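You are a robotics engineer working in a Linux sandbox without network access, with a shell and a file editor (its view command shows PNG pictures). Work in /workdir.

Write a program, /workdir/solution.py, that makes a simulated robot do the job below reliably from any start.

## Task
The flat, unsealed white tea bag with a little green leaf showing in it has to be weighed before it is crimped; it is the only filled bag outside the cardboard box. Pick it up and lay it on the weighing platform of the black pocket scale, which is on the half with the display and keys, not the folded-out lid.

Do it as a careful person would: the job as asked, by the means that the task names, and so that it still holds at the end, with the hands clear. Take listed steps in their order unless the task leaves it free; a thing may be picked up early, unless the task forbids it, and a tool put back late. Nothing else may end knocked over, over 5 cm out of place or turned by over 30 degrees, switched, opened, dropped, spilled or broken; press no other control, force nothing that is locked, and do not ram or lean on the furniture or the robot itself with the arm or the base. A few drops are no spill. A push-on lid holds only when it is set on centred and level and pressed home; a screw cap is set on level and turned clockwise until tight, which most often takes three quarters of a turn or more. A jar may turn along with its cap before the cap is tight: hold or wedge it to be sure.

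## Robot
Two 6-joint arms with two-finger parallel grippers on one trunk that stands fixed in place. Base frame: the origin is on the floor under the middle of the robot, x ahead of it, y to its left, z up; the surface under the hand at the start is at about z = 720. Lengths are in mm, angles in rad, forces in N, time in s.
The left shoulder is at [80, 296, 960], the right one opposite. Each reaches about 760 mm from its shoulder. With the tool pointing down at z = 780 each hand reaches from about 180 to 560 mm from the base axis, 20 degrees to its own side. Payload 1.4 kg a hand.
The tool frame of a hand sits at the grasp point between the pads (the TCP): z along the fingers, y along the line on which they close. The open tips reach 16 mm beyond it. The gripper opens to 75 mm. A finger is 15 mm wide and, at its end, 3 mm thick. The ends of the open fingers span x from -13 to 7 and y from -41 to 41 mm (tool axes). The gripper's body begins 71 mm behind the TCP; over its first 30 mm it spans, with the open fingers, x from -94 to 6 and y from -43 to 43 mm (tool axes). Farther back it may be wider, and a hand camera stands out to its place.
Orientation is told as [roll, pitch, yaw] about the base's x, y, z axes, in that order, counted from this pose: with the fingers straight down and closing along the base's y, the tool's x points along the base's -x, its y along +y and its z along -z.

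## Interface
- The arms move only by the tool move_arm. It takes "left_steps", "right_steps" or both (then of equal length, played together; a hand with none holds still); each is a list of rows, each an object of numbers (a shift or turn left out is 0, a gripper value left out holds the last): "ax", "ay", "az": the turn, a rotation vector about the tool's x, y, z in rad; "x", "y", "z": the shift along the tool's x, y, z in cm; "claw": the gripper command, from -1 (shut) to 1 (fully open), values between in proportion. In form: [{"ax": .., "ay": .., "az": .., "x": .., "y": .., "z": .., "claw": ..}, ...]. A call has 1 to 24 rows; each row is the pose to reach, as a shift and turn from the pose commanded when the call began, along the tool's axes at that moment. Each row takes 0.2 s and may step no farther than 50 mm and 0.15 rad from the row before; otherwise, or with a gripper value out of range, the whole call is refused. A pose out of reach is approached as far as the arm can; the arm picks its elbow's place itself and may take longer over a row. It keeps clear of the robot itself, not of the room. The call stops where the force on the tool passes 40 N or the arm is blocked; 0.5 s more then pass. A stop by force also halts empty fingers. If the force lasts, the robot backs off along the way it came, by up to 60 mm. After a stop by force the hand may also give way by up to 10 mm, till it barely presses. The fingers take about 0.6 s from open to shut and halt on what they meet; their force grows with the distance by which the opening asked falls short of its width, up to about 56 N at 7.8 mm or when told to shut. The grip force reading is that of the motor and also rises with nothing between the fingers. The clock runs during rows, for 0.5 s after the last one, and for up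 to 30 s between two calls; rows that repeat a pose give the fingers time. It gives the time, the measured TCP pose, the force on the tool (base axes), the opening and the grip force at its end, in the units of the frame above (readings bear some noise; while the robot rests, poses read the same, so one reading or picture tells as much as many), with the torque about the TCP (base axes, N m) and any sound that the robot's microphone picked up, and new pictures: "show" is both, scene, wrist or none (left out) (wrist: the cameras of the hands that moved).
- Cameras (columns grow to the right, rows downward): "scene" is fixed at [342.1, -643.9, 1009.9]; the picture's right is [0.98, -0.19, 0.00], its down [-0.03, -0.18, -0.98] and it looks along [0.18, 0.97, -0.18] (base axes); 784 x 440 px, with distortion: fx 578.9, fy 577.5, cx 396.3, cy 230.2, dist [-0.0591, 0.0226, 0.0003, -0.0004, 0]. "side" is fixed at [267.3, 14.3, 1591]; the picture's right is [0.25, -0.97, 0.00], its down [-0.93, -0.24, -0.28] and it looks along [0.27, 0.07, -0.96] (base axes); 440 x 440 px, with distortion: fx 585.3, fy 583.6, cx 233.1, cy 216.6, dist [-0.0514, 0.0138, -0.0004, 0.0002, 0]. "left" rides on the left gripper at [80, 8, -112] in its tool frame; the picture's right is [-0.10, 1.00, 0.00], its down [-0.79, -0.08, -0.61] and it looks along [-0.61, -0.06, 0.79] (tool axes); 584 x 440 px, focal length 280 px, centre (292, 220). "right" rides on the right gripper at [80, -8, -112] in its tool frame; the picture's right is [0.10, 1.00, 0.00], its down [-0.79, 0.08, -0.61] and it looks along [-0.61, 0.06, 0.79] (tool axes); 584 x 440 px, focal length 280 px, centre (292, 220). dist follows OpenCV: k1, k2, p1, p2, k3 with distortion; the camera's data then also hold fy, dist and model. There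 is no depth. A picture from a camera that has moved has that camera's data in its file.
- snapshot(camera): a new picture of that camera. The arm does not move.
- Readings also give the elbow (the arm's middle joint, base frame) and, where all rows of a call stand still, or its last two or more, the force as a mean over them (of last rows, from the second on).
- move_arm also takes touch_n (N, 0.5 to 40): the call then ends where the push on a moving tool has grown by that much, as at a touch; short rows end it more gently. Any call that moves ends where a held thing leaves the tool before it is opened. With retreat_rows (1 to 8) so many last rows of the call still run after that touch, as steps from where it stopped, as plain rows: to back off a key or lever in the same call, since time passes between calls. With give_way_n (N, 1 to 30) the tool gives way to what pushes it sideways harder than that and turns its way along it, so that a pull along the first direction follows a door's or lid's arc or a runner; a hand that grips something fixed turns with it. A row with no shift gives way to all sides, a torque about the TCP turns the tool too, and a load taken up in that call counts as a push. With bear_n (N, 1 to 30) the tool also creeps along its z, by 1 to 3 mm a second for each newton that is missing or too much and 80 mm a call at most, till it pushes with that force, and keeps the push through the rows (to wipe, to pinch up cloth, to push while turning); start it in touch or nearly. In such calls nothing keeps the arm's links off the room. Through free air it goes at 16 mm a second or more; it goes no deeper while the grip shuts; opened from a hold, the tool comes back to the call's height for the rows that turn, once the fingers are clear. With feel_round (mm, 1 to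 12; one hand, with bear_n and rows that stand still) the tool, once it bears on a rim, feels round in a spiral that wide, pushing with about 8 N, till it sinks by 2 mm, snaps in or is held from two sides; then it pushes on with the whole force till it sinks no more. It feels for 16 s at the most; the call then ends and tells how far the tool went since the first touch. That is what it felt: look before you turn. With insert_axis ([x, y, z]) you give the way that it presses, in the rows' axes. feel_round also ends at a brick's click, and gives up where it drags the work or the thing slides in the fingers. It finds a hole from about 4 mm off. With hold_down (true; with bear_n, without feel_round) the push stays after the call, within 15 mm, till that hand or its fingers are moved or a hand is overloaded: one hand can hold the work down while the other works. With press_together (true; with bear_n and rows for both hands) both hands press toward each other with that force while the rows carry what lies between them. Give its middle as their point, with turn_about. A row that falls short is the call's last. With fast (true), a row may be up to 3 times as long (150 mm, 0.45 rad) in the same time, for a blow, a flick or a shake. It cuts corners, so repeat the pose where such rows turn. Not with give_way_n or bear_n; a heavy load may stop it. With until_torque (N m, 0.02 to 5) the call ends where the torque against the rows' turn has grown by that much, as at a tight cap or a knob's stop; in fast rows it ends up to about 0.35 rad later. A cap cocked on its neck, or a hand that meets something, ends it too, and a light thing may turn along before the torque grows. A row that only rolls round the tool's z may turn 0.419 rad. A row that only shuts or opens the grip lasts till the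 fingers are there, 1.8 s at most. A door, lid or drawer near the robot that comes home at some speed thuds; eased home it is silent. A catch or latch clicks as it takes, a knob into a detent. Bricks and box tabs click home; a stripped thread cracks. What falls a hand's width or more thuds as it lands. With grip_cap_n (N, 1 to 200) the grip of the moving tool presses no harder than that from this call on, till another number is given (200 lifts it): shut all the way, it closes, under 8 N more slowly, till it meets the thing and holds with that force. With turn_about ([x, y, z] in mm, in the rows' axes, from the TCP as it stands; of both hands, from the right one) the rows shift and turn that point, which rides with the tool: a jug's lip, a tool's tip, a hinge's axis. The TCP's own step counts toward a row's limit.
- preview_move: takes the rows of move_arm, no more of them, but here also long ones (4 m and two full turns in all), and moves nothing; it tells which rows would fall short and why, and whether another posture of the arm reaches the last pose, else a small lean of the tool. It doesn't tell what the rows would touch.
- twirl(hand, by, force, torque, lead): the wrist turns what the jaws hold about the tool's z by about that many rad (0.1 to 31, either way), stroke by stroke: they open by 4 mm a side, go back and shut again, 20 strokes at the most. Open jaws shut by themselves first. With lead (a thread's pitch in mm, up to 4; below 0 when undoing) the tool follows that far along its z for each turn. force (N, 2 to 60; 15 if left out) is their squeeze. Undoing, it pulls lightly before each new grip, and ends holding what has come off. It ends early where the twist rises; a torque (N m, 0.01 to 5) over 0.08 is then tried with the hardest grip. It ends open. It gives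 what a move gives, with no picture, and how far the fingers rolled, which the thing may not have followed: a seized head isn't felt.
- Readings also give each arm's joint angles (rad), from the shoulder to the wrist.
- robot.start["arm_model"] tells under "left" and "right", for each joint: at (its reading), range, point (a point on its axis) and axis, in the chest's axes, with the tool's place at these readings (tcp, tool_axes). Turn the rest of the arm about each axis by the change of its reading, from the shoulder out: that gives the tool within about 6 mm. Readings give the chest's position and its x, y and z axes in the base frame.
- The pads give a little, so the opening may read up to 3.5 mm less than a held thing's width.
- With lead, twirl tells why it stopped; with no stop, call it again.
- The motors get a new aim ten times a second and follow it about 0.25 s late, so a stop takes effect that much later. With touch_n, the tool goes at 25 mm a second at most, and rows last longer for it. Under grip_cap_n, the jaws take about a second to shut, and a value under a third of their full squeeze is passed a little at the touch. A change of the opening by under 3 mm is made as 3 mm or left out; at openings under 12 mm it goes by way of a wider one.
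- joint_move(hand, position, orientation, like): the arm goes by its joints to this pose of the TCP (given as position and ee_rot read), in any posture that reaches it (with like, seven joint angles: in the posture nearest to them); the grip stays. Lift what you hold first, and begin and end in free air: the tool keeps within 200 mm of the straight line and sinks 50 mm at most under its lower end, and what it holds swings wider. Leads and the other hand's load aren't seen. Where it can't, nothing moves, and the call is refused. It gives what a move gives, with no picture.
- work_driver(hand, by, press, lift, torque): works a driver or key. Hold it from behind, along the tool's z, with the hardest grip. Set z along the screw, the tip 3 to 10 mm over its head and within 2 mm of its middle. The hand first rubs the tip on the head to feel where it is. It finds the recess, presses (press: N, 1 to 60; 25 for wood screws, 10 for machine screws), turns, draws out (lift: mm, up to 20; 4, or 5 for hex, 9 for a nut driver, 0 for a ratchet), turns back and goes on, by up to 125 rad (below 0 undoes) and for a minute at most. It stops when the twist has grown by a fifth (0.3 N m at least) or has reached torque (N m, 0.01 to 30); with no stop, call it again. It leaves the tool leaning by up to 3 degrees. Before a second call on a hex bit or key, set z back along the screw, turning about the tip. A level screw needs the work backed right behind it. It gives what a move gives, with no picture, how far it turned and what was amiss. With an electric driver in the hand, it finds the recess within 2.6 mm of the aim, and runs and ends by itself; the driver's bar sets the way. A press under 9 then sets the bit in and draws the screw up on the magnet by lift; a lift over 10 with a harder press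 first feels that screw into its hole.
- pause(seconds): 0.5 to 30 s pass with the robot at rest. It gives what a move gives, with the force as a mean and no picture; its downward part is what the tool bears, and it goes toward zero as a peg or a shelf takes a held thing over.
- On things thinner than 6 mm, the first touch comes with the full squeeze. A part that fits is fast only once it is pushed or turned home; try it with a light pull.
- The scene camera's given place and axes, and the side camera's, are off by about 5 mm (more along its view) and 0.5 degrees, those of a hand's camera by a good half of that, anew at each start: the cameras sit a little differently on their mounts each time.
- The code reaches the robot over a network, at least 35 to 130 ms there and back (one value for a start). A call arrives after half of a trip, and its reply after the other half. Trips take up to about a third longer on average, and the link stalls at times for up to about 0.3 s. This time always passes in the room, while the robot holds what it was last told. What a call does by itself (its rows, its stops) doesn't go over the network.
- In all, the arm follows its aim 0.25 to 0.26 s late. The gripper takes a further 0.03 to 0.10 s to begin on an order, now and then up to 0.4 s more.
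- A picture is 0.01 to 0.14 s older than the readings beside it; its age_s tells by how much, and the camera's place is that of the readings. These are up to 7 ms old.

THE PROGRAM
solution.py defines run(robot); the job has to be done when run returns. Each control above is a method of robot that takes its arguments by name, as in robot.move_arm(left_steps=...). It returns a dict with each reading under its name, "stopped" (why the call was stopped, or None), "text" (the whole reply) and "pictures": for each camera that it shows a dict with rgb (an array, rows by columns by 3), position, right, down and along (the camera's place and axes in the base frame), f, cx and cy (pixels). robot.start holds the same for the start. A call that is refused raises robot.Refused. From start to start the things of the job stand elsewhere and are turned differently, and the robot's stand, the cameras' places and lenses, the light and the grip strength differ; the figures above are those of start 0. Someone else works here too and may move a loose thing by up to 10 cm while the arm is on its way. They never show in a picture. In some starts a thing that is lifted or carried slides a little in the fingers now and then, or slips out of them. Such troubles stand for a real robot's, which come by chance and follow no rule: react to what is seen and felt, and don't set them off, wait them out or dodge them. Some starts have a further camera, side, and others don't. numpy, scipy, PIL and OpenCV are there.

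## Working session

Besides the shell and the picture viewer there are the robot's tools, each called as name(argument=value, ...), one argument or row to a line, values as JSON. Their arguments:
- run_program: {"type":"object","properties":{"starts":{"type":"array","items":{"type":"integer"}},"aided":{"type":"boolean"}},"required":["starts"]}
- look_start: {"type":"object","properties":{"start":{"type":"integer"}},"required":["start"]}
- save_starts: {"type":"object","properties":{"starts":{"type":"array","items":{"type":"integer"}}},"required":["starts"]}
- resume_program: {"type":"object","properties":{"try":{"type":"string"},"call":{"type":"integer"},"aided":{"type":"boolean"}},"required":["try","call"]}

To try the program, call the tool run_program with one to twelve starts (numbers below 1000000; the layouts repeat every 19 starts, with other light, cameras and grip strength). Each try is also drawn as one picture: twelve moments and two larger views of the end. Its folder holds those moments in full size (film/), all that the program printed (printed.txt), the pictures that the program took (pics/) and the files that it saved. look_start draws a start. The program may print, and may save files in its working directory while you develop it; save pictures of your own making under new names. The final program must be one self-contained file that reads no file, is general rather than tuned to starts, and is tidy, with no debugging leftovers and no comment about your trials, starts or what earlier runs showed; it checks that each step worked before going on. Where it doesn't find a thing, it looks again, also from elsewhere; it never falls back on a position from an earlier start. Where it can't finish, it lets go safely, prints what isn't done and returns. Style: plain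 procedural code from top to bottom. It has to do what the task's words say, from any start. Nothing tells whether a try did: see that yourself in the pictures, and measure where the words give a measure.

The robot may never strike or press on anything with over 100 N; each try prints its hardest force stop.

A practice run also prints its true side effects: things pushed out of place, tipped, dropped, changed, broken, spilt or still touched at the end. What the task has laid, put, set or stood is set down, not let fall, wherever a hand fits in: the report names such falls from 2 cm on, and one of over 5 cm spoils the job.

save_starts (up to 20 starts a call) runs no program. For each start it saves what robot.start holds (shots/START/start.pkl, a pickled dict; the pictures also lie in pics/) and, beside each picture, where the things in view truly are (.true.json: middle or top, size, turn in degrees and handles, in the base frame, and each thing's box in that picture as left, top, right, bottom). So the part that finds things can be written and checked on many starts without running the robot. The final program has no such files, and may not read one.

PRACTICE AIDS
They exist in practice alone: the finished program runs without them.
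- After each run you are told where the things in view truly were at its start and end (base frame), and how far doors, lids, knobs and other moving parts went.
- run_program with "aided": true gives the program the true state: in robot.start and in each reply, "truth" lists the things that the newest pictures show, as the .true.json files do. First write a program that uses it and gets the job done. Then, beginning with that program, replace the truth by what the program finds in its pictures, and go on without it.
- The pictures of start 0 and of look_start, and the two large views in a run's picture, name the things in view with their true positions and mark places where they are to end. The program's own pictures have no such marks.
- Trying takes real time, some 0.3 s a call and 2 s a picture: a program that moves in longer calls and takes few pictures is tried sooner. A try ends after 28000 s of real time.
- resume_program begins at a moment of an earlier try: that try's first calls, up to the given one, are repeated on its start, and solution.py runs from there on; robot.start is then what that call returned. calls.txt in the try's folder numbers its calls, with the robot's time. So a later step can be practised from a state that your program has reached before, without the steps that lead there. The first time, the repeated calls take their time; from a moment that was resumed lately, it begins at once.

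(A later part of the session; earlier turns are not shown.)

```bash
cd /workdir && cat dev/main.py
```

```text
"""Lays the loose tea bag on the weighing platform of the pocket scale.

The right hand leans outward to reach both, pinches a small fold in the middle of the bag,
carries it low and smooths the fold out again as it lets go. Bag and scale are found in the
hand's own camera by fitting their shapes, which also tells how far the hand truly leans.
Lengths are in mm, angles in rad, forces in N, places in the base frame.
"""
import cv2
import numpy as np
from scipy.ndimage import map_coordinates
from scipy.optimize import least_squares
from scipy.spatial.transform import Rotation

UP = np.array([0.0, 0.0, 1.0])
TOOL_DOWN = np.diag([-1.0, 1.0, -1.0])
TIP = np.array([5.0, 0.0, 16.0])  # lowest corner of the leaning fingers, in tool axes
SHOULDER = np.array([60.0, -300.0, 960.0])
LEFT_PARK = np.array([330.0, 340.0, 905.0])
WORK_MIDDLE = np.array([540.0, 20.0, 725.0])
WORK_REACH = 280.0
LOOKOUTS = [((450, -20, 880), 0.35, 0.38), ((430, 90, 880), 0.7, 0.38),  # fingertips, azimuth, tilt
            ((450, -120, 880), 0.15, 0.38), ((400, 30, 870), 0.6, 0.1)]

BAG_SIZE = np.array([72.5, 56.5])
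FLAT = 0.5  # mean miss of a flat bag's border from its rectangle
SCALE_HEIGHT = 17.0  # the scale's frame: origin on the platform's middle, x towards the lid
SCALE_OUTLINE = np.array([120.0, 88.0])
SCALE_MIDDLE = np.array([28.5, -13.5, 0.0])
SCALE_KEYS = [(17.0, -38.0, -2.0), (17.0, -49.0, -2.0)]
SCALE_DISPLAY = (-11.3, -43.5, -4.0)
DOUBT = np.array([100, 100, 12, 2, 0.05, 0.05])  # of a first guess: x, y, z, yaw, the hand's lean about x and y

ROUNDS = 8
CENTRED = 12.0
SCALE_FORCE = 2.0


# Geometry

def turn(vector):
    return Rotation.from_rotvec(vector).as_matrix()


def placed(points, place, yaw):
    return np.asarray(points, float) @ turn([0, 0, yaw]).T + place


def heading(angle):
    return np.array([np.cos(angle), np.sin(angle), 0.0])


def bearing(place):
    return np.arctan2(place[1] - SHOULDER[1], place[0] - SHOULDER[0])


def apart(a, b):
    return np.linalg.norm((a - b)[:2])


def slab(middle, size, bottom, top, radius):
    """Corner points of a level slab with rounded corners."""
    points = []
    for k, signs in enumerate([(1, 1), (-1, 1), (-1, -1), (1, -1)]):
        for angle in np.radians(90 * k + np.array([0, 45, 90])):
            x, y = middle[:2] + (np.array(size) / 2 - radius) * signs + radius * heading(angle)[:2]
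            points += [(x, y, bottom), (x, y, top)]
    return np.array(points)


BAG_CORNERS = np.array([[*(BAG_SIZE / 2 * signs), z] for z in (-0.5, -2.0)
                        for signs in [(1, 1), (-1, 1), (-1, -1), (1, -1)]])
BAG_SHAPE = [slab((0, 0), BAG_SIZE, -2.0, -0.5, 2)]
DISPLAY_SHAPE = [slab(SCALE_DISPLAY, (26.5, 13), -4, -4, 0.2)]
SCALE_SHAPE = [slab((0, 0), (52, 58), -4, 0, 3),
               slab((-2, -13.5), (60, 88), -SCALE_HEIGHT, -4, 5),
               slab((59, -13.5), (58, 86), -2, 0, 5)]


def hand_axes(reading, hand="right"):
    return Rotation.from_euler("xyz", reading[hand + "_ee_rot"]).as_matrix() @ TOOL_DOWN


def tip_place(reading, hand="right"):
    return np.array(reading[hand + "_position"]) + hand_axes(reading, hand) @ TIP


# The hand's camera

def project(view, points, lean):
    """Pixels of these points; lean is the hand's true turn about its tips from where it is read."""
    error = turn(lean)
    eye = view["tip"] + error @ (view["eye"] - view["tip"])
    local = (np.asarray(points, float) - eye) @ error @ view["axes"]
    return view["f"] * local[..., :2] / np.maximum(local[..., 2:], 1.0) + view["centre"]


def on_plane(view, pixels, z):
    """Where the rays through these pixels meet the level plane at height z."""
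    error = turn(view["lean"])
    eye = view["tip"] + error @ (view["eye"] - view["tip"])
    flat = (np.asarray(pixels, float) - view["centre"]) / view["f"]
    rays = np.concatenate([flat, np.ones_like(flat[..., :1])], -1) @ (error @ view["axes"]).T
    return eye + rays * (z - eye[2]) / np.minimum(rays[..., 2:], -0.02)


def hull_mask(view, pixels, margin=0):
    mask = np.zeros(view["rgb"].shape[:2], np.uint8)
    cv2.fillConvexPoly(mask, cv2.convexHull(np.int32(np.round(pixels))), 1)
    return cv2.dilate(mask, cv2.getStructuringElement(cv2.MORPH_ELLIPSE, (2 * margin + 1,) * 2)) > 0


def make_view(reading, picture, lean):
    """The picture with its geometry; "clear" marks the pixels that the gripper doesn't cover."""
    axes = hand_axes(reading)
    view = {"rgb": np.float32(picture["rgb"]), "eye": np.array(picture["position"]),
            "axes": np.column_stack([picture["right"], picture["down"], picture["along"]]),
            "f": picture["f"], "centre": np.array([picture["cx"], picture["cy"]]) - 0.5,
            "tip": tip_place(reading), "lean": axes @ lean}
    half = reading["right_grip_width"] / 2
    finger = np.array([(7, 0, 16), (7, 3, 16), (-8, 0, 16), (7, 0, -68), (7, 27, -68), (7, 27, -55), (-40, 0, -62)])
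    parts = [[(x, y, z) for x in (-40, 7) for y in (-44, 44) for z in (-110, -62)],
             finger + [0, half, 0], (finger + [0, half, 0]) * [1, -1, 1]]
    covers = [project(view, np.array(part) @ axes.T + reading["right_position"], np.zeros(3)) for part in parts]
    view["clear"] = ~np.any([hull_mask(view, pixels, 9) for pixels in covers], axis=0)
    return view


def sample(image, pixels):
    return map_coordinates(image, [pixels[..., 1], pixels[..., 0]], order=1, cval=0.0, output=float)


def warmth(view):
    """Low on the black scale; high on cardboard, even in shadow, and on light things."""
    return np.maximum(view["rgb"][..., 0] - 0.6 * view["rgb"][..., 2], 0)


def whiteness(view):
    """High on white things; low on cardboard, on pink and on dark things."""
    return np.maximum(view["rgb"][..., 1:].min(2) - 0.5 * view["rgb"][..., 0], 0)


# Fitting a shape to a picture; a pose is x, y, z, yaw and the hand's lean about x and y

def pose_pixels(view, points, pose):
    return project(view, placed(points, pose[:3], pose[3]), np.r_[pose[4:], view["lean"][2]])


def pose_parts(view, pose):
    return {"place": pose[:3], "yaw": pose[3], "lean": np.r_[pose[4:], view["lean"][2]]}


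def solve_pose(misses, weights, pose, start):
    return least_squares(lambda p: np.r_[misses(p) * weights, (p - start) / DOUBT], pose,
                         x_scale=[1, 1, 1, 0.01, 0.01, 0.01], max_nfev=8).x


def silhouette(view, shape, pose):
    """Points on the shape's silhouette (in its own frame), their pixels and outward normals."""
    hulls, found = [], []
    for part in shape:
        pixels = np.float32(pose_pixels(view, part, pose))
        order = cv2.convexHull(pixels, returnPoints=False)[:, 0]
        hulls.append((part[order], pixels[order]))
    for k, (corners, pixels) in enumerate(hulls):
        others = [other for j, (_, other) in enumerate(hulls) if j != k]
        for a in range(len(pixels)):
            edge = pixels[a - 1] - pixels[a]
            length = np.linalg.norm(edge)
            if not 5 < length < 2000:
                continue
            normal = np.array([edge[1], -edge[0]]) / length
            normal *= np.sign(normal @ (pixels[a] - pixels.mean(0)))
            shares = (np.arange(int(length / 3)) + 0.5) / int(length / 3)
            points = corners[a] + shares[:, None] * (corners[a - 1] - corners[a])
            for point, pixel in zip(points, pose_pixels(view, points, pose)):
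                if all(cv2.pointPolygonTest(other, tuple(pixel + 2 * normal), True) < -1.5 for other in others):
                    found.append(np.r_[point, pixel, normal])
    found = np.reshape(found, (-1, 7))
    return found[:, :3], found[:, 3:5], found[:, 5:]


def nearest_edges(view, image, shape, pose, reach):
    """For each visible point of the silhouette: the point, its normal, the edge found along that, its strength."""
    points, pixels, normals = silhouette(view, shape, pose)
    ticks = np.arange(-reach, reach + 0.25, 0.25)
    lines = pixels[:, None] + ticks[:, None] * normals[:, None]
    seen = sample(np.float32(view["clear"]), lines).min(1, initial=1) > 0.99
    points, normals, lines = points[seen], normals[seen], lines[seen]
    drop = sample(image, lines - normals[:, None]) - sample(image, lines + normals[:, None])
    best = np.arange(len(drop)), (drop * (1 - 0.5 * (ticks / reach) ** 2)).argmax(1)
    return points, normals, lines[best], drop[best]


def fit_edges(view, layers, guess, reaches):
    """Fits shapes that move as one, each lighter in its own image than its surroundings."""
    start = np.r_[guess["place"], guess["yaw"], guess["lean"][:2]]
    layers = [(cv2.GaussianBlur(image, (0, 0), 0.7), shape) for image, shape in layers]
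    zoom = view["f"] / np.linalg.norm(guess["place"] - view["eye"])
    pose = start
    for reach in np.maximum(np.array(reaches) * zoom, 3):
        found = [nearest_edges(view, image, shape, pose, reach) for image, shape in layers]
        points, normals, edges, strength = map(np.concatenate, zip(*found))
        if len(points) < 25:
            return None

        def misses(p):
            return ((pose_pixels(view, points, p) - edges) * normals).sum(1)

        weights = np.clip(strength / max(np.median(strength), 4.0), 0, 1) / reach
        for _ in range(3):
            pose = solve_pose(misses, weights / np.hypot(1, misses(pose) / (0.3 * reach)), pose, start)
    return dict(pose_parts(view, pose), fit=np.mean((np.abs(misses(pose)) < 1.5) & (strength > 6)))


# The scale

def box_sum(image, size):
    return cv2.boxFilter(np.float32(image), -1, size, normalize=False, borderType=cv2.BORDER_CONSTANT)


def scale_guesses(view, middle, reach):
    """Middles and turns of dark level rectangles of the open scale's size: the best two, each also crosswise."""
    level = np.log(cv2.GaussianBlur(warmth(view), (0, 0), 1) + 8)
    step, peaks, guesses = 3.0, [], []
    ticks = np.arange(-reach - 80, reach + 80, step)
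    grid = np.stack(np.meshgrid(ticks, ticks, [0.0]), -1)[:, :, 0]
    inner = tuple(int(n) | 1 for n in SCALE_OUTLINE / step)
    outer = (inner[0] + 12, inner[1] + 12)
    for degrees in range(0, 180, 10):
        points = placed(grid, middle, np.radians(degrees))
        pixels = np.float32(project(view, points, view["lean"]))
        valid = cv2.remap(np.uint8(view["clear"]), pixels, None, cv2.INTER_NEAREST)
        image = cv2.remap(level, pixels, None, cv2.INTER_LINEAR) * valid
        area, total = box_sum(valid, inner), box_sum(image, inner)
        ring, ring_total = box_sum(valid, outer) - area, box_sum(image, outer) - total
        contrast = ring_total / np.maximum(ring, 1) - total / np.maximum(area, 1)
        score = contrast * np.sqrt(np.maximum(area * ring, 0) / np.maximum(area + ring, 1))
        score[np.linalg.norm(grid, axis=2) > reach] = 0
        tops = (score > 0) & (score == cv2.dilate(score, np.ones(inner, np.uint8)))
        peaks += [(value, point, degrees) for value, point in zip(score[tops], points[tops])]
    for _, point, degrees in sorted(peaks, key=lambda peak: -peak[0]):
        near = [other for place, other in guesses if apart(point, place) < 70]
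        if len(guesses) < 4 and all((degrees - other) % 180 == 90 for other in near):
            guesses.append((point, degrees))
    return [(point, np.radians(degrees)) for point, degrees in guesses]


def spot_level(view, scale, spot, size):
    """Logarithm of the brightness of a spot on the scale; nan where it is hidden."""
    ticks = np.linspace(-0.5, 0.5, 7)
    grid = np.array([(x * size[0], y * size[1], 0) for x in ticks for y in ticks])
    pixels = project(view, placed(grid + spot, scale["place"], scale["yaw"]), scale["lean"])
    seen = sample(np.float32(view["clear"]), pixels) > 0.99
    return np.log(np.median(sample(view["rgb"].mean(2), pixels[seen])) + 10) if seen.mean() > 0.3 else np.nan


def fit_scale(view, guess, reaches):
    """Fits the open scale near a guess; "keys" tells how much lighter its keys are than its display."""
    body = -12 * np.sqrt(warmth(view) + 4), SCALE_SHAPE
    display = -12 * np.sqrt(view["rgb"].mean(2) + 4), DISPLAY_SHAPE
    scale = fit_edges(view, [body], guess, reaches)
    scale = scale and fit_edges(view, [body, display], scale, (4, 2.5, 2))
    if not scale or scale["fit"] < 0.5:
        return None
    keys = np.mean([spot_level(view, scale, key, (11, 6)) for key in SCALE_KEYS])
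    return dict(scale, keys=keys - spot_level(view, scale, SCALE_DISPLAY, (18, 8)))


def find_scale(view, middle, reach):
    fits = []
    for centre, yaw in scale_guesses(view, middle, reach):
        for turned in (yaw, yaw + np.pi):
            guess = {"place": placed(-SCALE_MIDDLE, centre, turned), "yaw": turned, "lean": view["lean"]}
            fits.append(fit_scale(view, guess, (12, 10, 7, 4)))
    return max((fit for fit in fits if fit and fit["keys"] > 0.9), key=lambda fit: fit["fit"], default=None)


def follow_scale(view, scale):
    """The scale fitted anew, if it still stands about where it stood."""
    found = fit_scale(view, dict(scale, lean=view["lean"]), (10, 7, 4))
    if found and found["fit"] > 0.6 and apart(found["place"], scale["place"]) < 20 and not found["keys"] < 0.7:
        return found
    return None


# The bag

def plane_middle(view, contour, z):
    """Middle and area of what a contour encloses, taken to lie level at height z."""
    moments = cv2.moments(cv2.convexHull(np.float32(on_plane(view, contour, z)[:, :2])))
    area = max(moments["m00"], 1e-6)
    return np.array([moments["m10"] / area, moments["m01"] / area, z]), area


def white_patches(view, middle, reach):
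    """Compact white patches of roughly the bag's size, each cut where its border is steepest."""
    white = cv2.GaussianBlur(whiteness(view), (0, 0), 0.8)
    slope = np.hypot(*np.gradient(white)) + 0.01
    free = cv2.erode(np.uint8(view["clear"]), np.ones((5, 5)), borderValue=0) > 0
    patches, kept = [], []
    for cut in np.geomspace(8, 120, 24):
        mask = cv2.morphologyEx(np.uint8((white > cut) & view["clear"]), cv2.MORPH_OPEN, np.ones((3, 3)))
        for contour in cv2.findContours(mask, cv2.RETR_EXTERNAL, cv2.CHAIN_APPROX_NONE)[0]:
            contour = contour[:, 0]
            border = contour[free[contour[:, 1], contour[:, 0]]]
            if len(border) < 40:
                continue
            centre, area = plane_middle(view, contour, middle[2])
            flat = np.float32(on_plane(view, contour, middle[2])[:, :2])
            _, sides, degrees = cv2.minAreaRect(flat)
            if apart(centre, middle) > reach or not 0.45 < area / BAG_SIZE.prod() < 2.4 or min(sides) < 32:
                continue
            solid = cv2.contourArea(flat) / area
            at = border[:, 1], border[:, 0]
            steep = np.percentile(slope[at], 25)
            if solid > 0.7 and steep > 0.05 * (cut + 15):
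                patches.append({"centre": centre, "yaw": np.radians(degrees), "contour": contour, "border": border,
                                "inset": np.clip((white[at] - cut) / slope[at], 0, 1.5),
                                "steep": steep * solid ** 2, "sharp": steep / (cut + 15)})
    for patch in sorted(patches, key=lambda patch: -patch["steep"]):
        if all(apart(patch["centre"], other["centre"]) > 30 for other in kept):
            kept.append(patch)
    return kept


def fit_bag(view, patch):
    """Fits the flat bag to a patch; "cost" is low for a sharp, light, bag-shaped patch with green in it."""
    zoom = view["f"] / np.linalg.norm(patch["centre"] - view["eye"])

    def misses(pose):
        corners = pose_pixels(view, BAG_CORNERS, pose)
        sides = corners[:4] - np.roll(corners[:4], 1, 0)
        normals = sides[:, ::-1] * [-1, 1] / np.linalg.norm(sides, axis=1, keepdims=True)
        return (patch["border"] @ normals.T - (corners @ normals.T).max(0)).max(1) + patch["inset"]

    fits = []
    for yaw in (patch["yaw"], patch["yaw"] + np.pi / 2):
        start = np.r_[patch["centre"], yaw, view["lean"][:2]]
        pose, spread = start, 10.0
        for _ in range(4):
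            weights = np.sqrt(20 / len(patch["border"])) / np.hypot(spread, misses(pose))
            pose = solve_pose(misses, weights, pose, start)
            spread = max(1.5 * np.mean(np.abs(misses(pose))), 0.4)
        rough = np.mean(np.abs(misses(pose))) / zoom
        cost = 8 * np.log(rough + 0.3) + np.sum(((pose - start) / DOUBT)[2:] ** 2)
        fits.append(dict(pose_parts(view, pose), rough=rough, cost=cost, contour=patch["contour"]))
    bag = min(fits, key=lambda fit: fit["cost"])
    inside = hull_mask(view, patch["contour"])
    around = hull_mask(view, patch["contour"], 4) & ~inside
    red, green, blue = (view["rgb"][inside & view["clear"]] + 1).T
    leaf = (2 * green - red - blue) / green
    bag["cost"] -= 40 * min(patch["sharp"], 0.25) + 60 * min(np.percentile(leaf, 90) - np.median(leaf), 0.05)
    if np.median(green) < np.median(view["rgb"][around, 1]):
        bag["cost"] = np.inf
    bag["flat"] = bag["rough"] < FLAT and len(patch["border"]) > 0.8 * len(patch["contour"])
    if not bag["flat"]:
        bag.update(place=patch["centre"], lean=view["lean"])
    return bag


def find_bag(view, middle, reach, worst):
    """The white patch near this place that is most like the bag, if it is like it at all."""
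    bags = [fit_bag(view, patch) for patch in white_patches(view, middle, reach)]
    bag = min((bag for bag in bags if bag["cost"] < worst), key=lambda bag: bag["cost"], default=None)
    if bag and bag["flat"]:
        edges = fit_edges(view, [(whiteness(view), BAG_SHAPE)], bag, (2, 2))
        if edges and edges["fit"] > 0.9:
            bag.update(edges)
    return bag


def without(view, contour):
    return dict(view, clear=view["clear"] & ~hull_mask(view, contour, 3))


def without_held_bag(view):
    patches = white_patches(view, view["tip"] - 8 * UP, 45)
    return without(view, patches[0]["contour"]) if patches else view


# Moving the hand; arm holds its last reading and its lean, in tool axes

def stance(azimuth, tilt):
    """Tool axes with the fingers leaning out towards this azimuth and closing on a level line."""
    return turn([0, 0, azimuth]) @ turn([0, -tilt, 0]) @ TOOL_DOWN


def working_stance(arm, place, azimuth):
    """Leans just enough to reach the place with a bent elbow, with both fingertips truly level."""
    tilt = 0.68 + (apart(place, SHOULDER) - 640) / 230 + 0.3 * (azimuth - bearing(place)) ** 2
    axes = stance(azimuth, np.clip(tilt, 0.6, 0.94))
    return turn(-heading(azimuth) * (heading(azimuth) @ axes @ arm["lean"])) @ axes


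def squared_azimuth(place, yaw):
    """The azimuth within easy reach that is most nearly square with this direction."""
    easy = bearing(place) - 0.15
    return easy + np.clip((yaw - easy + np.pi / 4) % (np.pi / 2) - np.pi / 4, -0.28, 0.28)


def rows_for(reading, hand, shift, spin, step):
    """Rows that shift the fingertips and turn the hand about them, and then rest."""
    axes = hand_axes(reading, hand)
    count = int(np.clip(np.ceil(max(np.linalg.norm(shift) / step, np.linalg.norm(spin) / 0.08)), 1, 22))
    rows = []
    for share in np.minimum(np.arange(1, count + 3) / count, 1):
        rotation = axes.T @ spin * share
        offset = axes.T @ shift * share + TIP - turn(rotation) @ TIP
        rows.append(dict(zip(("x", "y", "z", "ax", "ay", "az"), map(float, np.r_[offset / 10, rotation]))))
    return rows


def spin_to(reading, axes, hand="right"):
    return Rotation.from_matrix(axes @ hand_axes(reading, hand).T).as_rotvec()


def tip(arm):
    return tip_place(arm["reading"])


def holds_bag(arm):
    return 0.5 < arm["reading"]["right_grip_width"] < 5


def nudge(robot, arm, shift, spin, step):
    arm["reading"] = robot.move_arm(right_steps=rows_for(arm["reading"], "right", shift, spin, step))


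def go_to(robot, arm, place, axes, slack=5):
    """Moves the fingertips to a place, adding to the aim what the joints' friction holds back."""
    for _ in range(4):
        nudge(robot, arm, place - tip(arm), spin_to(arm["reading"], axes), 15)
        if np.linalg.norm(place - tip(arm)) < slack or arm["reading"]["stopped"]:
            break
    return np.linalg.norm(place - tip(arm)) < slack + 10


def set_fingers(robot, arm, opening):
    arm["reading"] = robot.move_arm(right_steps=[{"claw": opening / 37.5 - 1}] * 2)


def press(robot, arm, force):
    """Bends the soft arm's aim so that the tips bear straight down without skidding; below 0 it lets up."""
    out = heading(bearing(tip(arm)))
    nudge(robot, arm, -force * (8 * UP + 6 * out), force * 0.025 * np.cross(UP, out), 5)


def rise(robot, arm, height):
    """Lifts the hand from the shoulder alone, so that the tips don't drag while that joint sticks."""
    goal = tip(arm)[2] + height
    for _ in range(5):
        missing = goal - tip(arm)[2]
        if missing < 3:
            break
        radius = tip(arm) - SHOULDER
        spin = np.cross(radius, UP) * (missing + 4) / np.sum(radius[:2] ** 2)
        nudge(robot, arm, np.cross(spin, radius), spin, 8)


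def touch_down(robot, arm, spot, axes, force):
    """Lowers the tips from above onto what lies at the spot and presses on it; gives the force borne."""
    lag = 0.0
    for _ in range(6):
        shift = spot + 6 * UP - tip(arm)
        if shift[2] > -3 or lag > 14:
            break
        shift[2] = max(shift[2], -12)
        before = tip(arm)[2]
        nudge(robot, arm, shift, spin_to(arm["reading"], axes), 6)
        lag += tip(arm)[2] - before - shift[2]
    borne = max(lag, 0) / 8
    for _ in range(5):
        if borne > force - 0.5:
            break
        before, more = tip(arm)[2], force - borne + 0.5
        press(robot, arm, more)
        borne += more - (before - tip(arm)[2]) / 8
    return borne


def lift_off(robot, arm, borne):
    axes, spot = hand_axes(arm["reading"]), tip(arm)
    press(robot, arm, -borne)
    rise(robot, arm, 15)
    go_to(robot, arm, spot + 48 * UP, axes)


# Looking

def look(robot, arm):
    return make_view(arm["reading"], robot.snapshot(camera="right")["pictures"]["right"], arm["lean"])


def look_at(robot, arm, place, azimuth, distance, aside=0.0):
    """Points the fingers at a place from this far off, and looks."""
    axes = working_stance(arm, place, azimuth)
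    go_to(robot, arm, place - distance * axes[:, 2] + aside * axes[:, 1], axes, 10)
    return look(robot, arm)


def look_around(robot, arm, finder):
    for place, azimuth, tilt in LOOKOUTS:
        go_to(robot, arm, np.array(place, float), stance(azimuth, tilt), 15)
        found = finder(look(robot, arm))
        if found:
            return found
    return None


def note_lean(arm, thing):
    arm["lean"] = hand_axes(arm["reading"]).T @ thing["lean"]


def locate_scale(robot, arm, scale):
    """Finds the scale from close by, starting where it was last seen."""
    def finder(view, middle=WORK_MIDDLE + SCALE_HEIGHT * UP, reach=WORK_REACH):
        return find_scale(without_held_bag(view) if holds_bag(arm) else view, middle, reach)

    for _ in range(3):
        scale = scale or look_around(robot, arm, finder)
        if not scale:
            return None
        middle = placed(SCALE_MIDDLE, scale["place"], scale["yaw"])
        for swing, distance in ((-0.15, 115), (-0.4, 150)):
            found = finder(look_at(robot, arm, middle, bearing(middle) + swing, distance), middle, 150)
            if found:
                note_lean(arm, found)
                return found
        scale = None
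    return None


def sight_from_aside(robot, arm, view, bag, azimuth, worst):
    """Places a creased bag, whose size tells nothing of its height, by a second look from the side."""
    other_view = look_at(robot, arm, bag["place"], azimuth, 110, 70)
    other = find_bag(other_view, bag["place"], 50, worst)
    if not other:
        return bag
    pairs = [(plane_middle(view, bag["contour"], z)[0], plane_middle(other_view, other["contour"], z)[0])
             for z in bag["place"][2] + np.arange(-25, 35)]
    return dict(bag, place=np.mean(min(pairs, key=lambda pair: apart(*pair)), axis=0))


def locate_bag(robot, arm, bag, worst):
    """Finds the bag from close by, starting where it was last seen."""
    for _ in range(5):
        bag = bag or look_around(robot, arm, lambda view: find_bag(view, WORK_MIDDLE, WORK_REACH, worst))
        if not bag:
            return None
        expected = bag["place"]
        azimuth = squared_azimuth(expected, bag["yaw"])
        view = look_at(robot, arm, expected, azimuth, 110)
        bag = find_bag(view, expected, 140, worst)
        if not bag or apart(bag["place"], expected) > 50:
            continue
        if not bag["flat"]:
            return sight_from_aside(robot, arm, view, bag, azimuth, worst)
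        note_lean(arm, bag)
        expected = bag["place"]
        bag = find_bag(look_at(robot, arm, expected, squared_azimuth(expected, bag["yaw"]), 60), expected, 140, worst)
        if bag and apart(bag["place"], expected) < 20:
            note_lean(arm, bag)
            return bag
    return None


# The job

def park_left(robot):
    reading = robot.start
    spin = spin_to(reading, stance(-0.4, 0.1), "left")
    robot.move_arm(left_steps=rows_for(reading, "left", LEFT_PARK - tip_place(reading, "left"), spin, 25))


def pick_up(robot, arm, bag, opening, force):
    """Pinches a fold in the bag's middle and lifts it; gives the bag's turn from the hand's azimuth."""
    azimuth = squared_azimuth(bag["place"], bag["yaw"])
    axes = working_stance(arm, bag["place"], azimuth)
    set_fingers(robot, arm, opening)
    if not go_to(robot, arm, bag["place"] + 30 * UP, axes):
        return None
    borne = touch_down(robot, arm, bag["place"], axes, force)
    set_fingers(robot, arm, 0)
    if not holds_bag(arm):
        set_fingers(robot, arm, opening)
    lift_off(robot, arm, borne)
    return bag["yaw"] - azimuth if holds_bag(arm) else None


def carry(robot, arm, scale, twist):
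    """Brings the held bag over the platform; gives the scale as seen from there and the hand's azimuth."""
    for _ in range(3):
        azimuth = squared_azimuth(scale["place"], scale["yaw"] - twist)
        axes = working_stance(arm, scale["place"], azimuth)
        go_to(robot, arm, scale["place"] - 60 * np.cross(heading(azimuth), UP) + 34 * UP, axes, 15)
        if holds_bag(arm):
            go_to(robot, arm, scale["place"] + 48 * UP, axes)
        if not holds_bag(arm):
            return None
        found = follow_scale(without_held_bag(look(robot, arm)), scale)
        if found:
            note_lean(arm, found)
            return found, azimuth
        scale = locate_scale(robot, arm, scale)
        if not scale:
            return None
    return None


def lay_down(robot, arm, spot, azimuth, opening):
    """Sets the bag down, and opens the fingers on it so that they draw the fold flat again."""
    axes = working_stance(arm, spot, azimuth)
    go_to(robot, arm, spot + 28 * UP, axes)
    borne = touch_down(robot, arm, spot, axes, SCALE_FORCE)
    look(robot, arm)
    set_fingers(robot, arm, opening + 2)
    lift_off(robot, arm, borne)


def lies_on_platform(robot, arm, scale):
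    """Looks whether the bag lies on the middle of the platform."""
    middle = placed(SCALE_MIDDLE, scale["place"], scale["yaw"])
    for swing, distance in ((-0.15, 115), (-0.4, 140)):
        view = look_at(robot, arm, middle, bearing(middle) + swing, distance)
        bag = find_bag(view, scale["place"] + 3 * UP, 60, 8)
        found = bag and follow_scale(without(view, bag["contour"]), scale)
        if found:
            centre, _ = plane_middle(dict(view, lean=found["lean"]), bag["contour"], found["place"][2] + 3)
            print("off", centre - found["place"], "fit %.2f cost %.1f" % (found["fit"], bag["cost"]))
            return apart(centre, found["place"]) < CENTRED
    return False


def do_job(robot, arm):
    """Gives None when the bag lies on the platform, else what isn't done."""
    park_left(robot)
    set_fingers(robot, arm, 8)
    scale = locate_scale(robot, arm, None)
    if not scale:
        return "the scale was not found, so the bag was left where it lay"
    bag, misses = None, 0
    for attempt in range(ROUNDS):
        bag = locate_bag(robot, arm, bag, 3 if attempt else -8)
        if not bag:
            return "the tea bag was not found, and is not known to lie on the scale"
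        opening, force = min(21 + 4 * misses, 33), min(5.5 + 1.5 * misses, 9)
        twist = pick_up(robot, arm, bag, opening, force)
        print("pinch", bag["place"], "flat", bag["flat"], "cost %.1f" % bag["cost"], arm["reading"]["right_grip_width"])
        if twist is None:
            misses += 1
            continue
        over = carry(robot, arm, scale, twist)
        if over:
            scale, azimuth = over
            lay_down(robot, arm, scale["place"], azimuth, opening)
            if lies_on_platform(robot, arm, scale):
                return None
            bag = dict(bag, place=scale["place"])
        elif holds_bag(arm):
            return "the scale was lost from sight"
        else:
            print("slip", tip(arm))
            bag = dict(bag, place=np.r_[tip(arm)[:2], bag["place"][2]])
    return "the tea bag does not lie on the middle of the platform"


def run(robot):
    arm = {"reading": robot.start, "lean": np.zeros(3)}
    undone = do_job(robot, arm)
    place, azimuth, tilt = LOOKOUTS[0]
    go_to(robot, arm, np.array(place, float), stance(azimuth, tilt), 15)
    print("Not done: " + undone + "." if undone else "The tea bag lies on the weighing platform.")
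```

```bash
cd /workdir && cat dev/dbg.py; ls; ls runs; cat dev/tile.py
```

```text
import pickle, sys
np.set_printoptions(precision=1, suppress=True, linewidth=200)
LOG = []
def true_thing(r, name):
    return next((t for t in r.get("truth") or [] if t["name"] == name), None)
class Spy:
    def __init__(self, robot):
        self.robot = robot; self.start = self.last = robot.start; self.Refused = robot.Refused; LOG.append(("start", robot.start))
    def __getattr__(self, name):
        def call(**kw):
            r = getattr(self.robot, name)(**kw)
            if name != "preview_move":
                f = sys._getframe(1); names = []; lean = None
                while f and f.f_code.co_name != "run":
                    names.append(f.f_code.co_name)
                    if "arm" in f.f_locals: lean = f.f_locals["arm"]["lean"]
                    f = f.f_back
                self.last = r if name != "snapshot" else dict(self.last, pictures=r["pictures"], truth=r.get("truth"))
                LOG.append(("<".join(names), dict(self.last, call=name, kw=kw, lean=lean)))
                if name != "snapshot" and r.get("stopped"): print("STOP", names[1:3], r["stopped"][:110])
            return r
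        return call
_run = run
def run(robot):
    try: _run(Spy(robot))
    finally: pickle.dump(LOG, open("log.pkl", "wb"))
dev
pics
runs
shots
solution.py
start0
002_start0
003_start0
003_start2
004_start0
004_start2
004_start4
005_start0
005_start1
005_start2
005_start3
005_start4
005_start5
005_start6
005_start7
005_start8
005_start9
006_start1
006_start10
006_start3
006_start4
007_start1
007_start3
007_start4
007_start9
008_start1
008_start12
008_start3
008_start4
008_start5
008_start9
import sys,cv2,numpy as np
# usage: tile.py out ncols scale files...
out=sys.argv[1]; n=int(sys.argv[2]); sc=float(sys.argv[3]); ims=[]
for f in sys.argv[4:]:
    im=cv2.imread(f)
    if f.endswith(('left.png','right.png')): im=im[::-1,::-1].copy()
    im=cv2.resize(im,None,fx=sc,fy=sc,interpolation=cv2.INTER_CUBIC if sc>1 else cv2.INTER_AREA)
    cv2.putText(im,'/'.join(f.split('/')[-3::2])[:-4],(5,16),0,0.5,(0,255,255),1); ims.append(im)
H=max(i.shape[0] for i in ims); W=max(i.shape[1] for i in ims)
ims=[np.pad(i,((0,H-i.shape[0]),(0,W-i.shape[1]),(0,0))) for i in ims]
while len(ims)%n: ims.append(ims[0]*0)
cv2.imwrite(out,np.vstack([np.hstack(ims[k:k+n]) for k in range(0,len(ims),n)]))
```

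run_program(
  starts=[1,3,4,5],
  aided=true,
)

```text
start 1: the program ran to its end; ended at 79 s after 45 calls; force stops 0; side effects: none; picture: runs/009_start1/film.png
truly, at the start (base frame, mm): unsealed tea bag middle [499.0, 163.0, 725.0], its own corners [[521.0, 203.0, 726.0], [467.0, 196.0, 726.0], [477.0, 127.0, 725.0], [531.0, 134.0, 725.0]], 100% lying open; scale platform top [629.0, -59.0, 740.0], turned 84.0 degrees; dried leaf middle [486.0, 88.0, 724.0], turned 8.0 degrees; dried leaf middle [474.0, 76.0, 724.0], turned 45.0 degrees; dried leaf middle [551.0, 344.0, 724.0], turned -15.0 degrees; dried leaf middle [545.0, 398.0, 724.0], turned 15.0 degrees; crimping iron jaw middle [501.0, 7.0, 735.0], turned to 16.0 degrees (shut 16.0, open 0.0); mini crimping iron middle [532.0, -12.0, 735.0], turned 93.0 degrees; plastic plate middle [665.0, 160.0, 734.0], turned -90.0 degrees; dried leaf middle [621.0, 405.0, 724.0], turned -28.0 degrees; plastic spoon middle [669.0, 126.0, 730.0], turned 71.0 degrees; dried leaf middle [601.0, 478.0, 724.0], turned -55.0 degrees; leaf sack middle [627.0, -307.0, 908.0], turned -90.0 degrees; scale lid middle [648.0, -1.0, 739.0], turned to 180.0 degrees (shut 0.0, open 180.0); pocket scale middle [642.0, -62.0, 732.0], turned 84.0 degrees; scale tare key middle [668.0, -46.0, 737.0], slid to -0.0 (shut 0.0, open 2.0)
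truly, at the end (base frame, mm): unsealed tea bag middle [626.0, -66.0, 743.0], its own corners [[661.0, -45.0, 742.0], [609.0, -27.0, 742.0], [597.0, -95.0, 743.0], [648.0, -94.0, 741.0]], 90% lying open; scale platform top [629.0, -58.0, 740.0], turned 84.0 degrees; crimping iron jaw middle [501.0, 7.0, 735.0], turned to 16.0 degrees (shut 16.0, open 0.0); crimping iron switch middle [539.0, -31.0, 747.0], slid to 7.0 (shut 0.0, open 7.0); mini crimping iron middle [532.0, -12.0, 735.0], turned 93.0 degrees; dried leaf middle [474.0, 76.0, 724.0], turned 45.0 degrees; dried leaf middle [486.0, 88.0, 724.0], turned 8.0 degrees; pocket scale middle [642.0, -61.0, 732.0], turned 84.0 degrees; scale lid middle [649.0, -1.0, 739.0], turned to 180.0 degrees (shut 0.0, open 180.0); scale tare key middle [668.0, -45.0, 737.0], slid to -0.0 (shut 0.0, open 2.0); scale power key middle [679.0, -46.0, 737.0], slid to -0.0 (shut 0.0, open 2.0); dried leaf middle [551.0, 344.0, 724.0], turned -15.0 degrees; dried leaf middle [545.0, 398.0, 724.0], turned 15.0 degrees; plastic spoon middle [669.0, 126.0, 730.0], turned 71.0 degrees; plastic plate middle [665.0, 160.0, 734.0], turned -90.0 degrees; leaf sack middle [627.0, -307.0, 908.0], turned -90.0 degrees
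truly, parts that move: crimping iron jaw turns from 16 (shut) to 0 (open) degrees: 16 at the start, 16 to 16 on the way, 16 at the end; scale lid turns from 0 (shut) to 180 (open) degrees: 180 at the start, 179.9 to 180 on the way, 180 at the end; scale tare key slides from 0 (shut) to 2 (open) mm: -0 at the start, -0 to -0 on the way, -0 at the end; scale power key slides from 0 (shut) to 2 (open) mm: -0 at the start, -0 to -0 on the way, -0 at the end; crimping iron switch slides from 0 (shut) to 7 (open) mm: 7 at the start, 7 to 7 on the way, 7 at the end
pinch [506.4 166.3 727. ] flat True cost -18.5 1.9
off [-3.2 -6.1  3. ] fit 0.75 cost -4.8
The tea bag lies on the weighing platform.

start 3: the program ran to its end; ended at 81 s after 47 calls; force stops 0; side effects: none; picture: runs/009_start3/film.png
truly, at the start (base frame, mm): unsealed tea bag middle [499.0, 163.0, 725.0], its own corners [[521.0, 203.0, 726.0], [467.0, 196.0, 726.0], [477.0, 127.0, 725.0], [531.0, 134.0, 725.0]], 100% lying open; scale platform top [645.0, -47.0, 740.0], turned -102.0 degrees; crimping iron jaw middle [501.0, 7.0, 735.0], turned to 16.0 degrees (shut 16.0, open 0.0); dried leaf middle [474.0, 76.0, 724.0], turned 45.0 degrees; dried leaf middle [486.0, 88.0, 724.0], turned 8.0 degrees; mini crimping iron middle [532.0, -12.0, 735.0], turned 93.0 degrees; scale power key middle [594.0, -53.0, 737.0], slid to -0.0 (shut 0.0, open 2.0); scale tare key middle [604.0, -56.0, 737.0], slid to -0.0 (shut 0.0, open 2.0); scale lid middle [620.0, -102.0, 739.0], turned to 180.0 degrees (shut 0.0, open 180.0); leaf sack middle [627.0, -307.0, 908.0], turned -90.0 degrees; pocket scale middle [632.0, -42.0, 732.0], turned -102.0 degrees; dried leaf middle [551.0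, 344.0, 724.0], turned -15.0 degrees; dried leaf middle [545.0, 398.0, 724.0], turned 15.0 degrees; plastic plate middle [665.0, 160.0, 734.0], turned -90.0 degrees
truly, at the end (base frame, mm): unsealed tea bag middle [644.0, -42.0, 744.0], its own corners [[679.0, -26.0, 741.0], [626.0, -10.0, 741.0], [616.0, -56.0, 741.0], [650.0, -43.0, 741.0]], 69% lying open; scale platform top [645.0, -47.0, 740.0], turned -102.0 degrees; crimping iron jaw middle [501.0, 7.0, 735.0], turned to 16.0 degrees (shut 16.0, open 0.0); crimping iron switch middle [539.0, -31.0, 747.0], slid to 7.0 (shut 0.0, open 7.0); mini crimping iron middle [532.0, -12.0, 735.0], turned 93.0 degrees; dried leaf middle [474.0, 76.0, 724.0], turned 45.0 degrees; dried leaf middle [486.0, 88.0, 724.0], turned 8.0 degrees; scale power key middle [594.0, -53.0, 737.0], slid to -0.0 (shut 0.0, open 2.0); scale tare key middle [604.0, -56.0, 737.0], slid to -0.0 (shut 0.0, open 2.0); scale lid middle [620.0, -102.0, 739.0], turned to 180.0 degrees (shut 0.0, open 180.0); pocket scale middle [632.0, -42.0, 732.0], turned -102.0 degrees; dried leaf middle [551.0, 344.0, 724.0], turned -15.0 degrees; dried leaf middle [545.0, 398.0, 724.0], turned 15.0 degrees; plastic spoon middle [669.0, 126.0, 730.0], turned 71.0 degrees; plastic plate middle [665.0, 160.0, 734.0], turned -90.0 degrees; leaf sack middle [627.0, -307.0, 908.0], turned -90.0 degrees
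truly, parts that move: crimping iron jaw turns from 16 (shut) to 0 (open) degrees: 16 at the start, 16 to 16 on the way, 16 at the end; scale power key slides from 0 (shut) to 2 (open) mm: -0 at the start, -0 to -0 on the way, -0 at the end; scale tare key slides from 0 (shut) to 2 (open) mm: -0 at the start, -0 to -0 on the way, -0 at the end; scale lid turns from 0 (shut) to 180 (open) degrees: 180 at the start, 180 to 180 on the way, 180 at the end; crimping iron switch slides from 0 (shut) to 7 (open) mm: 7 at the start, 7 to 7 on the way, 7 at the end
pinch [517.  162.2 720.3] flat True cost -18.6 1.9
off [-0.7  7.2  3. ] fit 0.77 cost 0.1
The tea bag lies on the weighing platform.

start 4: the program ran to its end; ended at 83 s after 46 calls; force stops 0; side effects: teabag open is still touched; picture: runs/009_start4/film.png
truly, at the start (base frame, mm): unsealed tea bag middle [499.0, 113.0, 725.0], its own corners [[521.0, 153.0, 726.0], [467.0, 146.0, 726.0], [477.0, 76.0, 725.0], [531.0, 84.0, 725.0]], 100% lying open; scale platform top [663.0, -106.0, 740.0], turned -151.0 degrees; crimping iron jaw middle [501.0, -43.0, 735.0], turned to 16.0 degrees (shut 16.0, open 0.0); dried leaf middle [474.0, 26.0, 724.0], turned 45.0 degrees; dried leaf middle [486.0, 38.0, 724.0], turned 8.0 degrees; mini crimping iron middle [532.0, -62.0, 735.0], turned 93.0 degrees; scale lid middle [605.0, -123.0, 739.0], turned to 180.0 degrees (shut 0.0, open 180.0); scale power key middle [624.0, -72.0, 737.0], slid to -0.0 (shut 0.0, open 2.0); scale tare key middle [629.0, -81.0, 737.0], slid to -0.0 (shut 0.0, open 2.0); leaf sack middle [627.0, -357.0, 908.0], turned -90.0 degrees; pocket scale middle [658.0, -94.0, 732.0], turned -151.0 degrees; plastic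 plate middle [665.0, 110.0, 734.0], turned -90.0 degrees; plastic spoon middle [669.0, 76.0, 730.0], turned 71.0 degrees
truly, at the end (base frame, mm): unsealed tea bag middle [445.0, -38.0, 873.0], its own corners [[474.0, -29.0, 853.0], [435.0, 1.0, 877.0], [415.0, -59.0, 885.0], [459.0, -69.0, 870.0]], 70% lying open; scale platform top [663.0, -106.0, 740.0], turned -151.0 degrees; crimping iron jaw middle [501.0, -43.0, 735.0], turned to 16.0 degrees (shut 16.0, open 0.0); crimping iron switch middle [539.0, -81.0, 747.0], slid to 7.0 (shut 0.0, open 7.0); mini crimping iron middle [532.0, -62.0, 735.0], turned 93.0 degrees; dried leaf middle [474.0, 26.0, 724.0], turned 45.0 degrees; dried leaf middle [486.0, 38.0, 724.0], turned 8.0 degrees; scale lid middle [605.0, -123.0, 739.0], turned to 180.0 degrees (shut 0.0, open 180.0); scale power key middle [624.0, -72.0, 737.0], slid to -0.0 (shut 0.0, open 2.0); scale tare key middle [629.0, -81.0, 737.0], slid to -0.0 (shut 0.0, open 2.0); pocket scale middle [658.0, -94.0, 732.0], turned -151.0 degrees; plastic spoon middle [669.0, 76.0, 730.0], turned 71.0 degrees; plastic plate middle [665.0, 110.0, 734.0], turned -90.0 degrees; dried leaf middle [621.0, 354.0, 724.0], turned -28.0 degrees; leaf sack middle [627.0, -357.0, 908.0], turned -90.0 degrees; dried leaf middle [818.0, -22.0, 724.0], turned -125.0 degrees
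truly, parts that move: crimping iron jaw turns from 16 (shut) to 0 (open) degrees: 16 at the start, 16 to 16 on the way, 16 at the end; scale lid turns from 0 (shut) to 180 (open) degrees: 180 at the start, 180 to 180 on the way, 180 at the end; scale power key slides from 0 (shut) to 2 (open) mm: -0 at the start, -0 to -0 on the way, -0 at the end; scale tare key slides from 0 (shut) to 2 (open) mm: -0 at the start, -0 to -0 on the way, -0 at the end; crimping iron switch slides from 0 (shut) to 7 (open) mm: 7 at the start, 7 to 7 on the way, 7 at the end
pinch [502.4 140.7 737.9] flat True cost -19.4 1.7
Not done: the scale was lost from sight.

start 5: the program ran to its end; ended at 73 s after 46 calls; force stops 0; side effects: none; picture: runs/009_start5/film.png
truly, at the start (base frame, mm): unsealed tea bag middle [499.0, 163.0, 725.0], its own corners [[521.0, 203.0, 726.0], [467.0, 196.0, 726.0], [477.0, 126.0, 725.0], [531.0, 134.0, 725.0]], 100% lying open; scale platform top [648.0, -29.0, 740.0], turned -20.0 degrees; dried leaf middle [474.0, 76.0, 724.0], turned 45.0 degrees; dried leaf middle [486.0, 88.0, 724.0], turned 8.0 degrees; crimping iron jaw middle [501.0, 7.0, 735.0], turned to 16.0 degrees (shut 16.0, open 0.0); mini crimping iron middle [532.0, -12.0, 735.0], turned 93.0 degrees; dried leaf middle [552.0, 344.0, 724.0], turned -15.0 degrees; dried leaf middle [545.0, 398.0, 724.0], turned 15.0 degrees; leaf sack middle [627.0, -307.0, 908.0], turned -90.0 degrees; scale power key middle [647.0, -81.0, 737.0], slid to -0.0 (shut 0.0, open 2.0); scale tare key middle [650.0, -70.0, 737.0], slid to -0.0 (shut 0.0, open 2.0); pocket scale middle [641.0, -41.0, 732.0], turned -20.0 degrees; plastic plate middle [665.0, 160.0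, 734.0], turned -90.0 degrees; plastic spoon middle [669.0, 126.0, 730.0], turned 71.0 degrees; dried leaf middle [621.0, 404.0, 724.0], turned -28.0 degrees; scale lid middle [698.0, -62.0, 739.0], turned to 180.0 degrees (shut 0.0, open 180.0)
truly, at the end (base frame, mm): unsealed tea bag middle [644.0, -32.0, 743.0], its own corners [[679.0, -11.0, 741.0], [627.0, 5.0, 740.0], [612.0, -55.0, 746.0], [664.0, -63.0, 741.0]], 89% lying open; scale platform top [648.0, -29.0, 740.0], turned -20.0 degrees; crimping iron jaw middle [501.0, 7.0, 735.0], turned to 16.0 degrees (shut 16.0, open 0.0); crimping iron switch middle [539.0, -31.0, 747.0], slid to 7.0 (shut 0.0, open 7.0); mini crimping iron middle [532.0, -12.0, 735.0], turned 93.0 degrees; dried leaf middle [474.0, 76.0, 724.0], turned 45.0 degrees; dried leaf middle [486.0, 88.0, 724.0], turned 8.0 degrees; pocket scale middle [641.0, -41.0, 732.0], turned -20.0 degrees; scale power key middle [647.0, -81.0, 737.0], slid to -0.0 (shut 0.0, open 2.0); scale tare key middle [650.0, -70.0, 737.0], slid to -0.0 (shut 0.0, open 2.0); dried leaf middle [552.0, 344.0, 724.0], turned -15.0 degrees; dried leaf middle [545.0, 398.0, 724.0], turned 15.0 degrees; scale lid middle [698.0, -62.0, 739.0], turned to 180.0 degrees (shut 0.0, open 180.0); plastic spoon middle [669.0, 126.0, 730.0], turned 71.0 degrees; plastic plate middle [665.0, 160.0, 734.0], turned -90.0 degrees; leaf sack middle [627.0, -307.0, 908.0], turned -90.0 degrees
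truly, parts that move: crimping iron jaw turns from 16 (shut) to 0 (open) degrees: 16 at the start, 16 to 16 on the way, 16 at the end; scale power key slides from 0 (shut) to 2 (open) mm: -0 at the start, -0 to -0 on the way, -0 at the end; scale tare key slides from 0 (shut) to 2 (open) mm: -0 at the start, -0 to -0 on the way, -0 at the end; scale lid turns from 0 (shut) to 180 (open) degrees: 180 at the start, 180 to 180 on the way, 180 at the end; crimping iron switch slides from 0 (shut) to 7 (open) mm: 7 at the start, 7 to 7 on the way, 7 at the end
pinch [518.4 162.1 718.4] flat True cost -19.5 1.3
off [-5.1 -3.1  3. ] fit 0.90 cost -3.8
The tea bag lies on the weighing platform.
```

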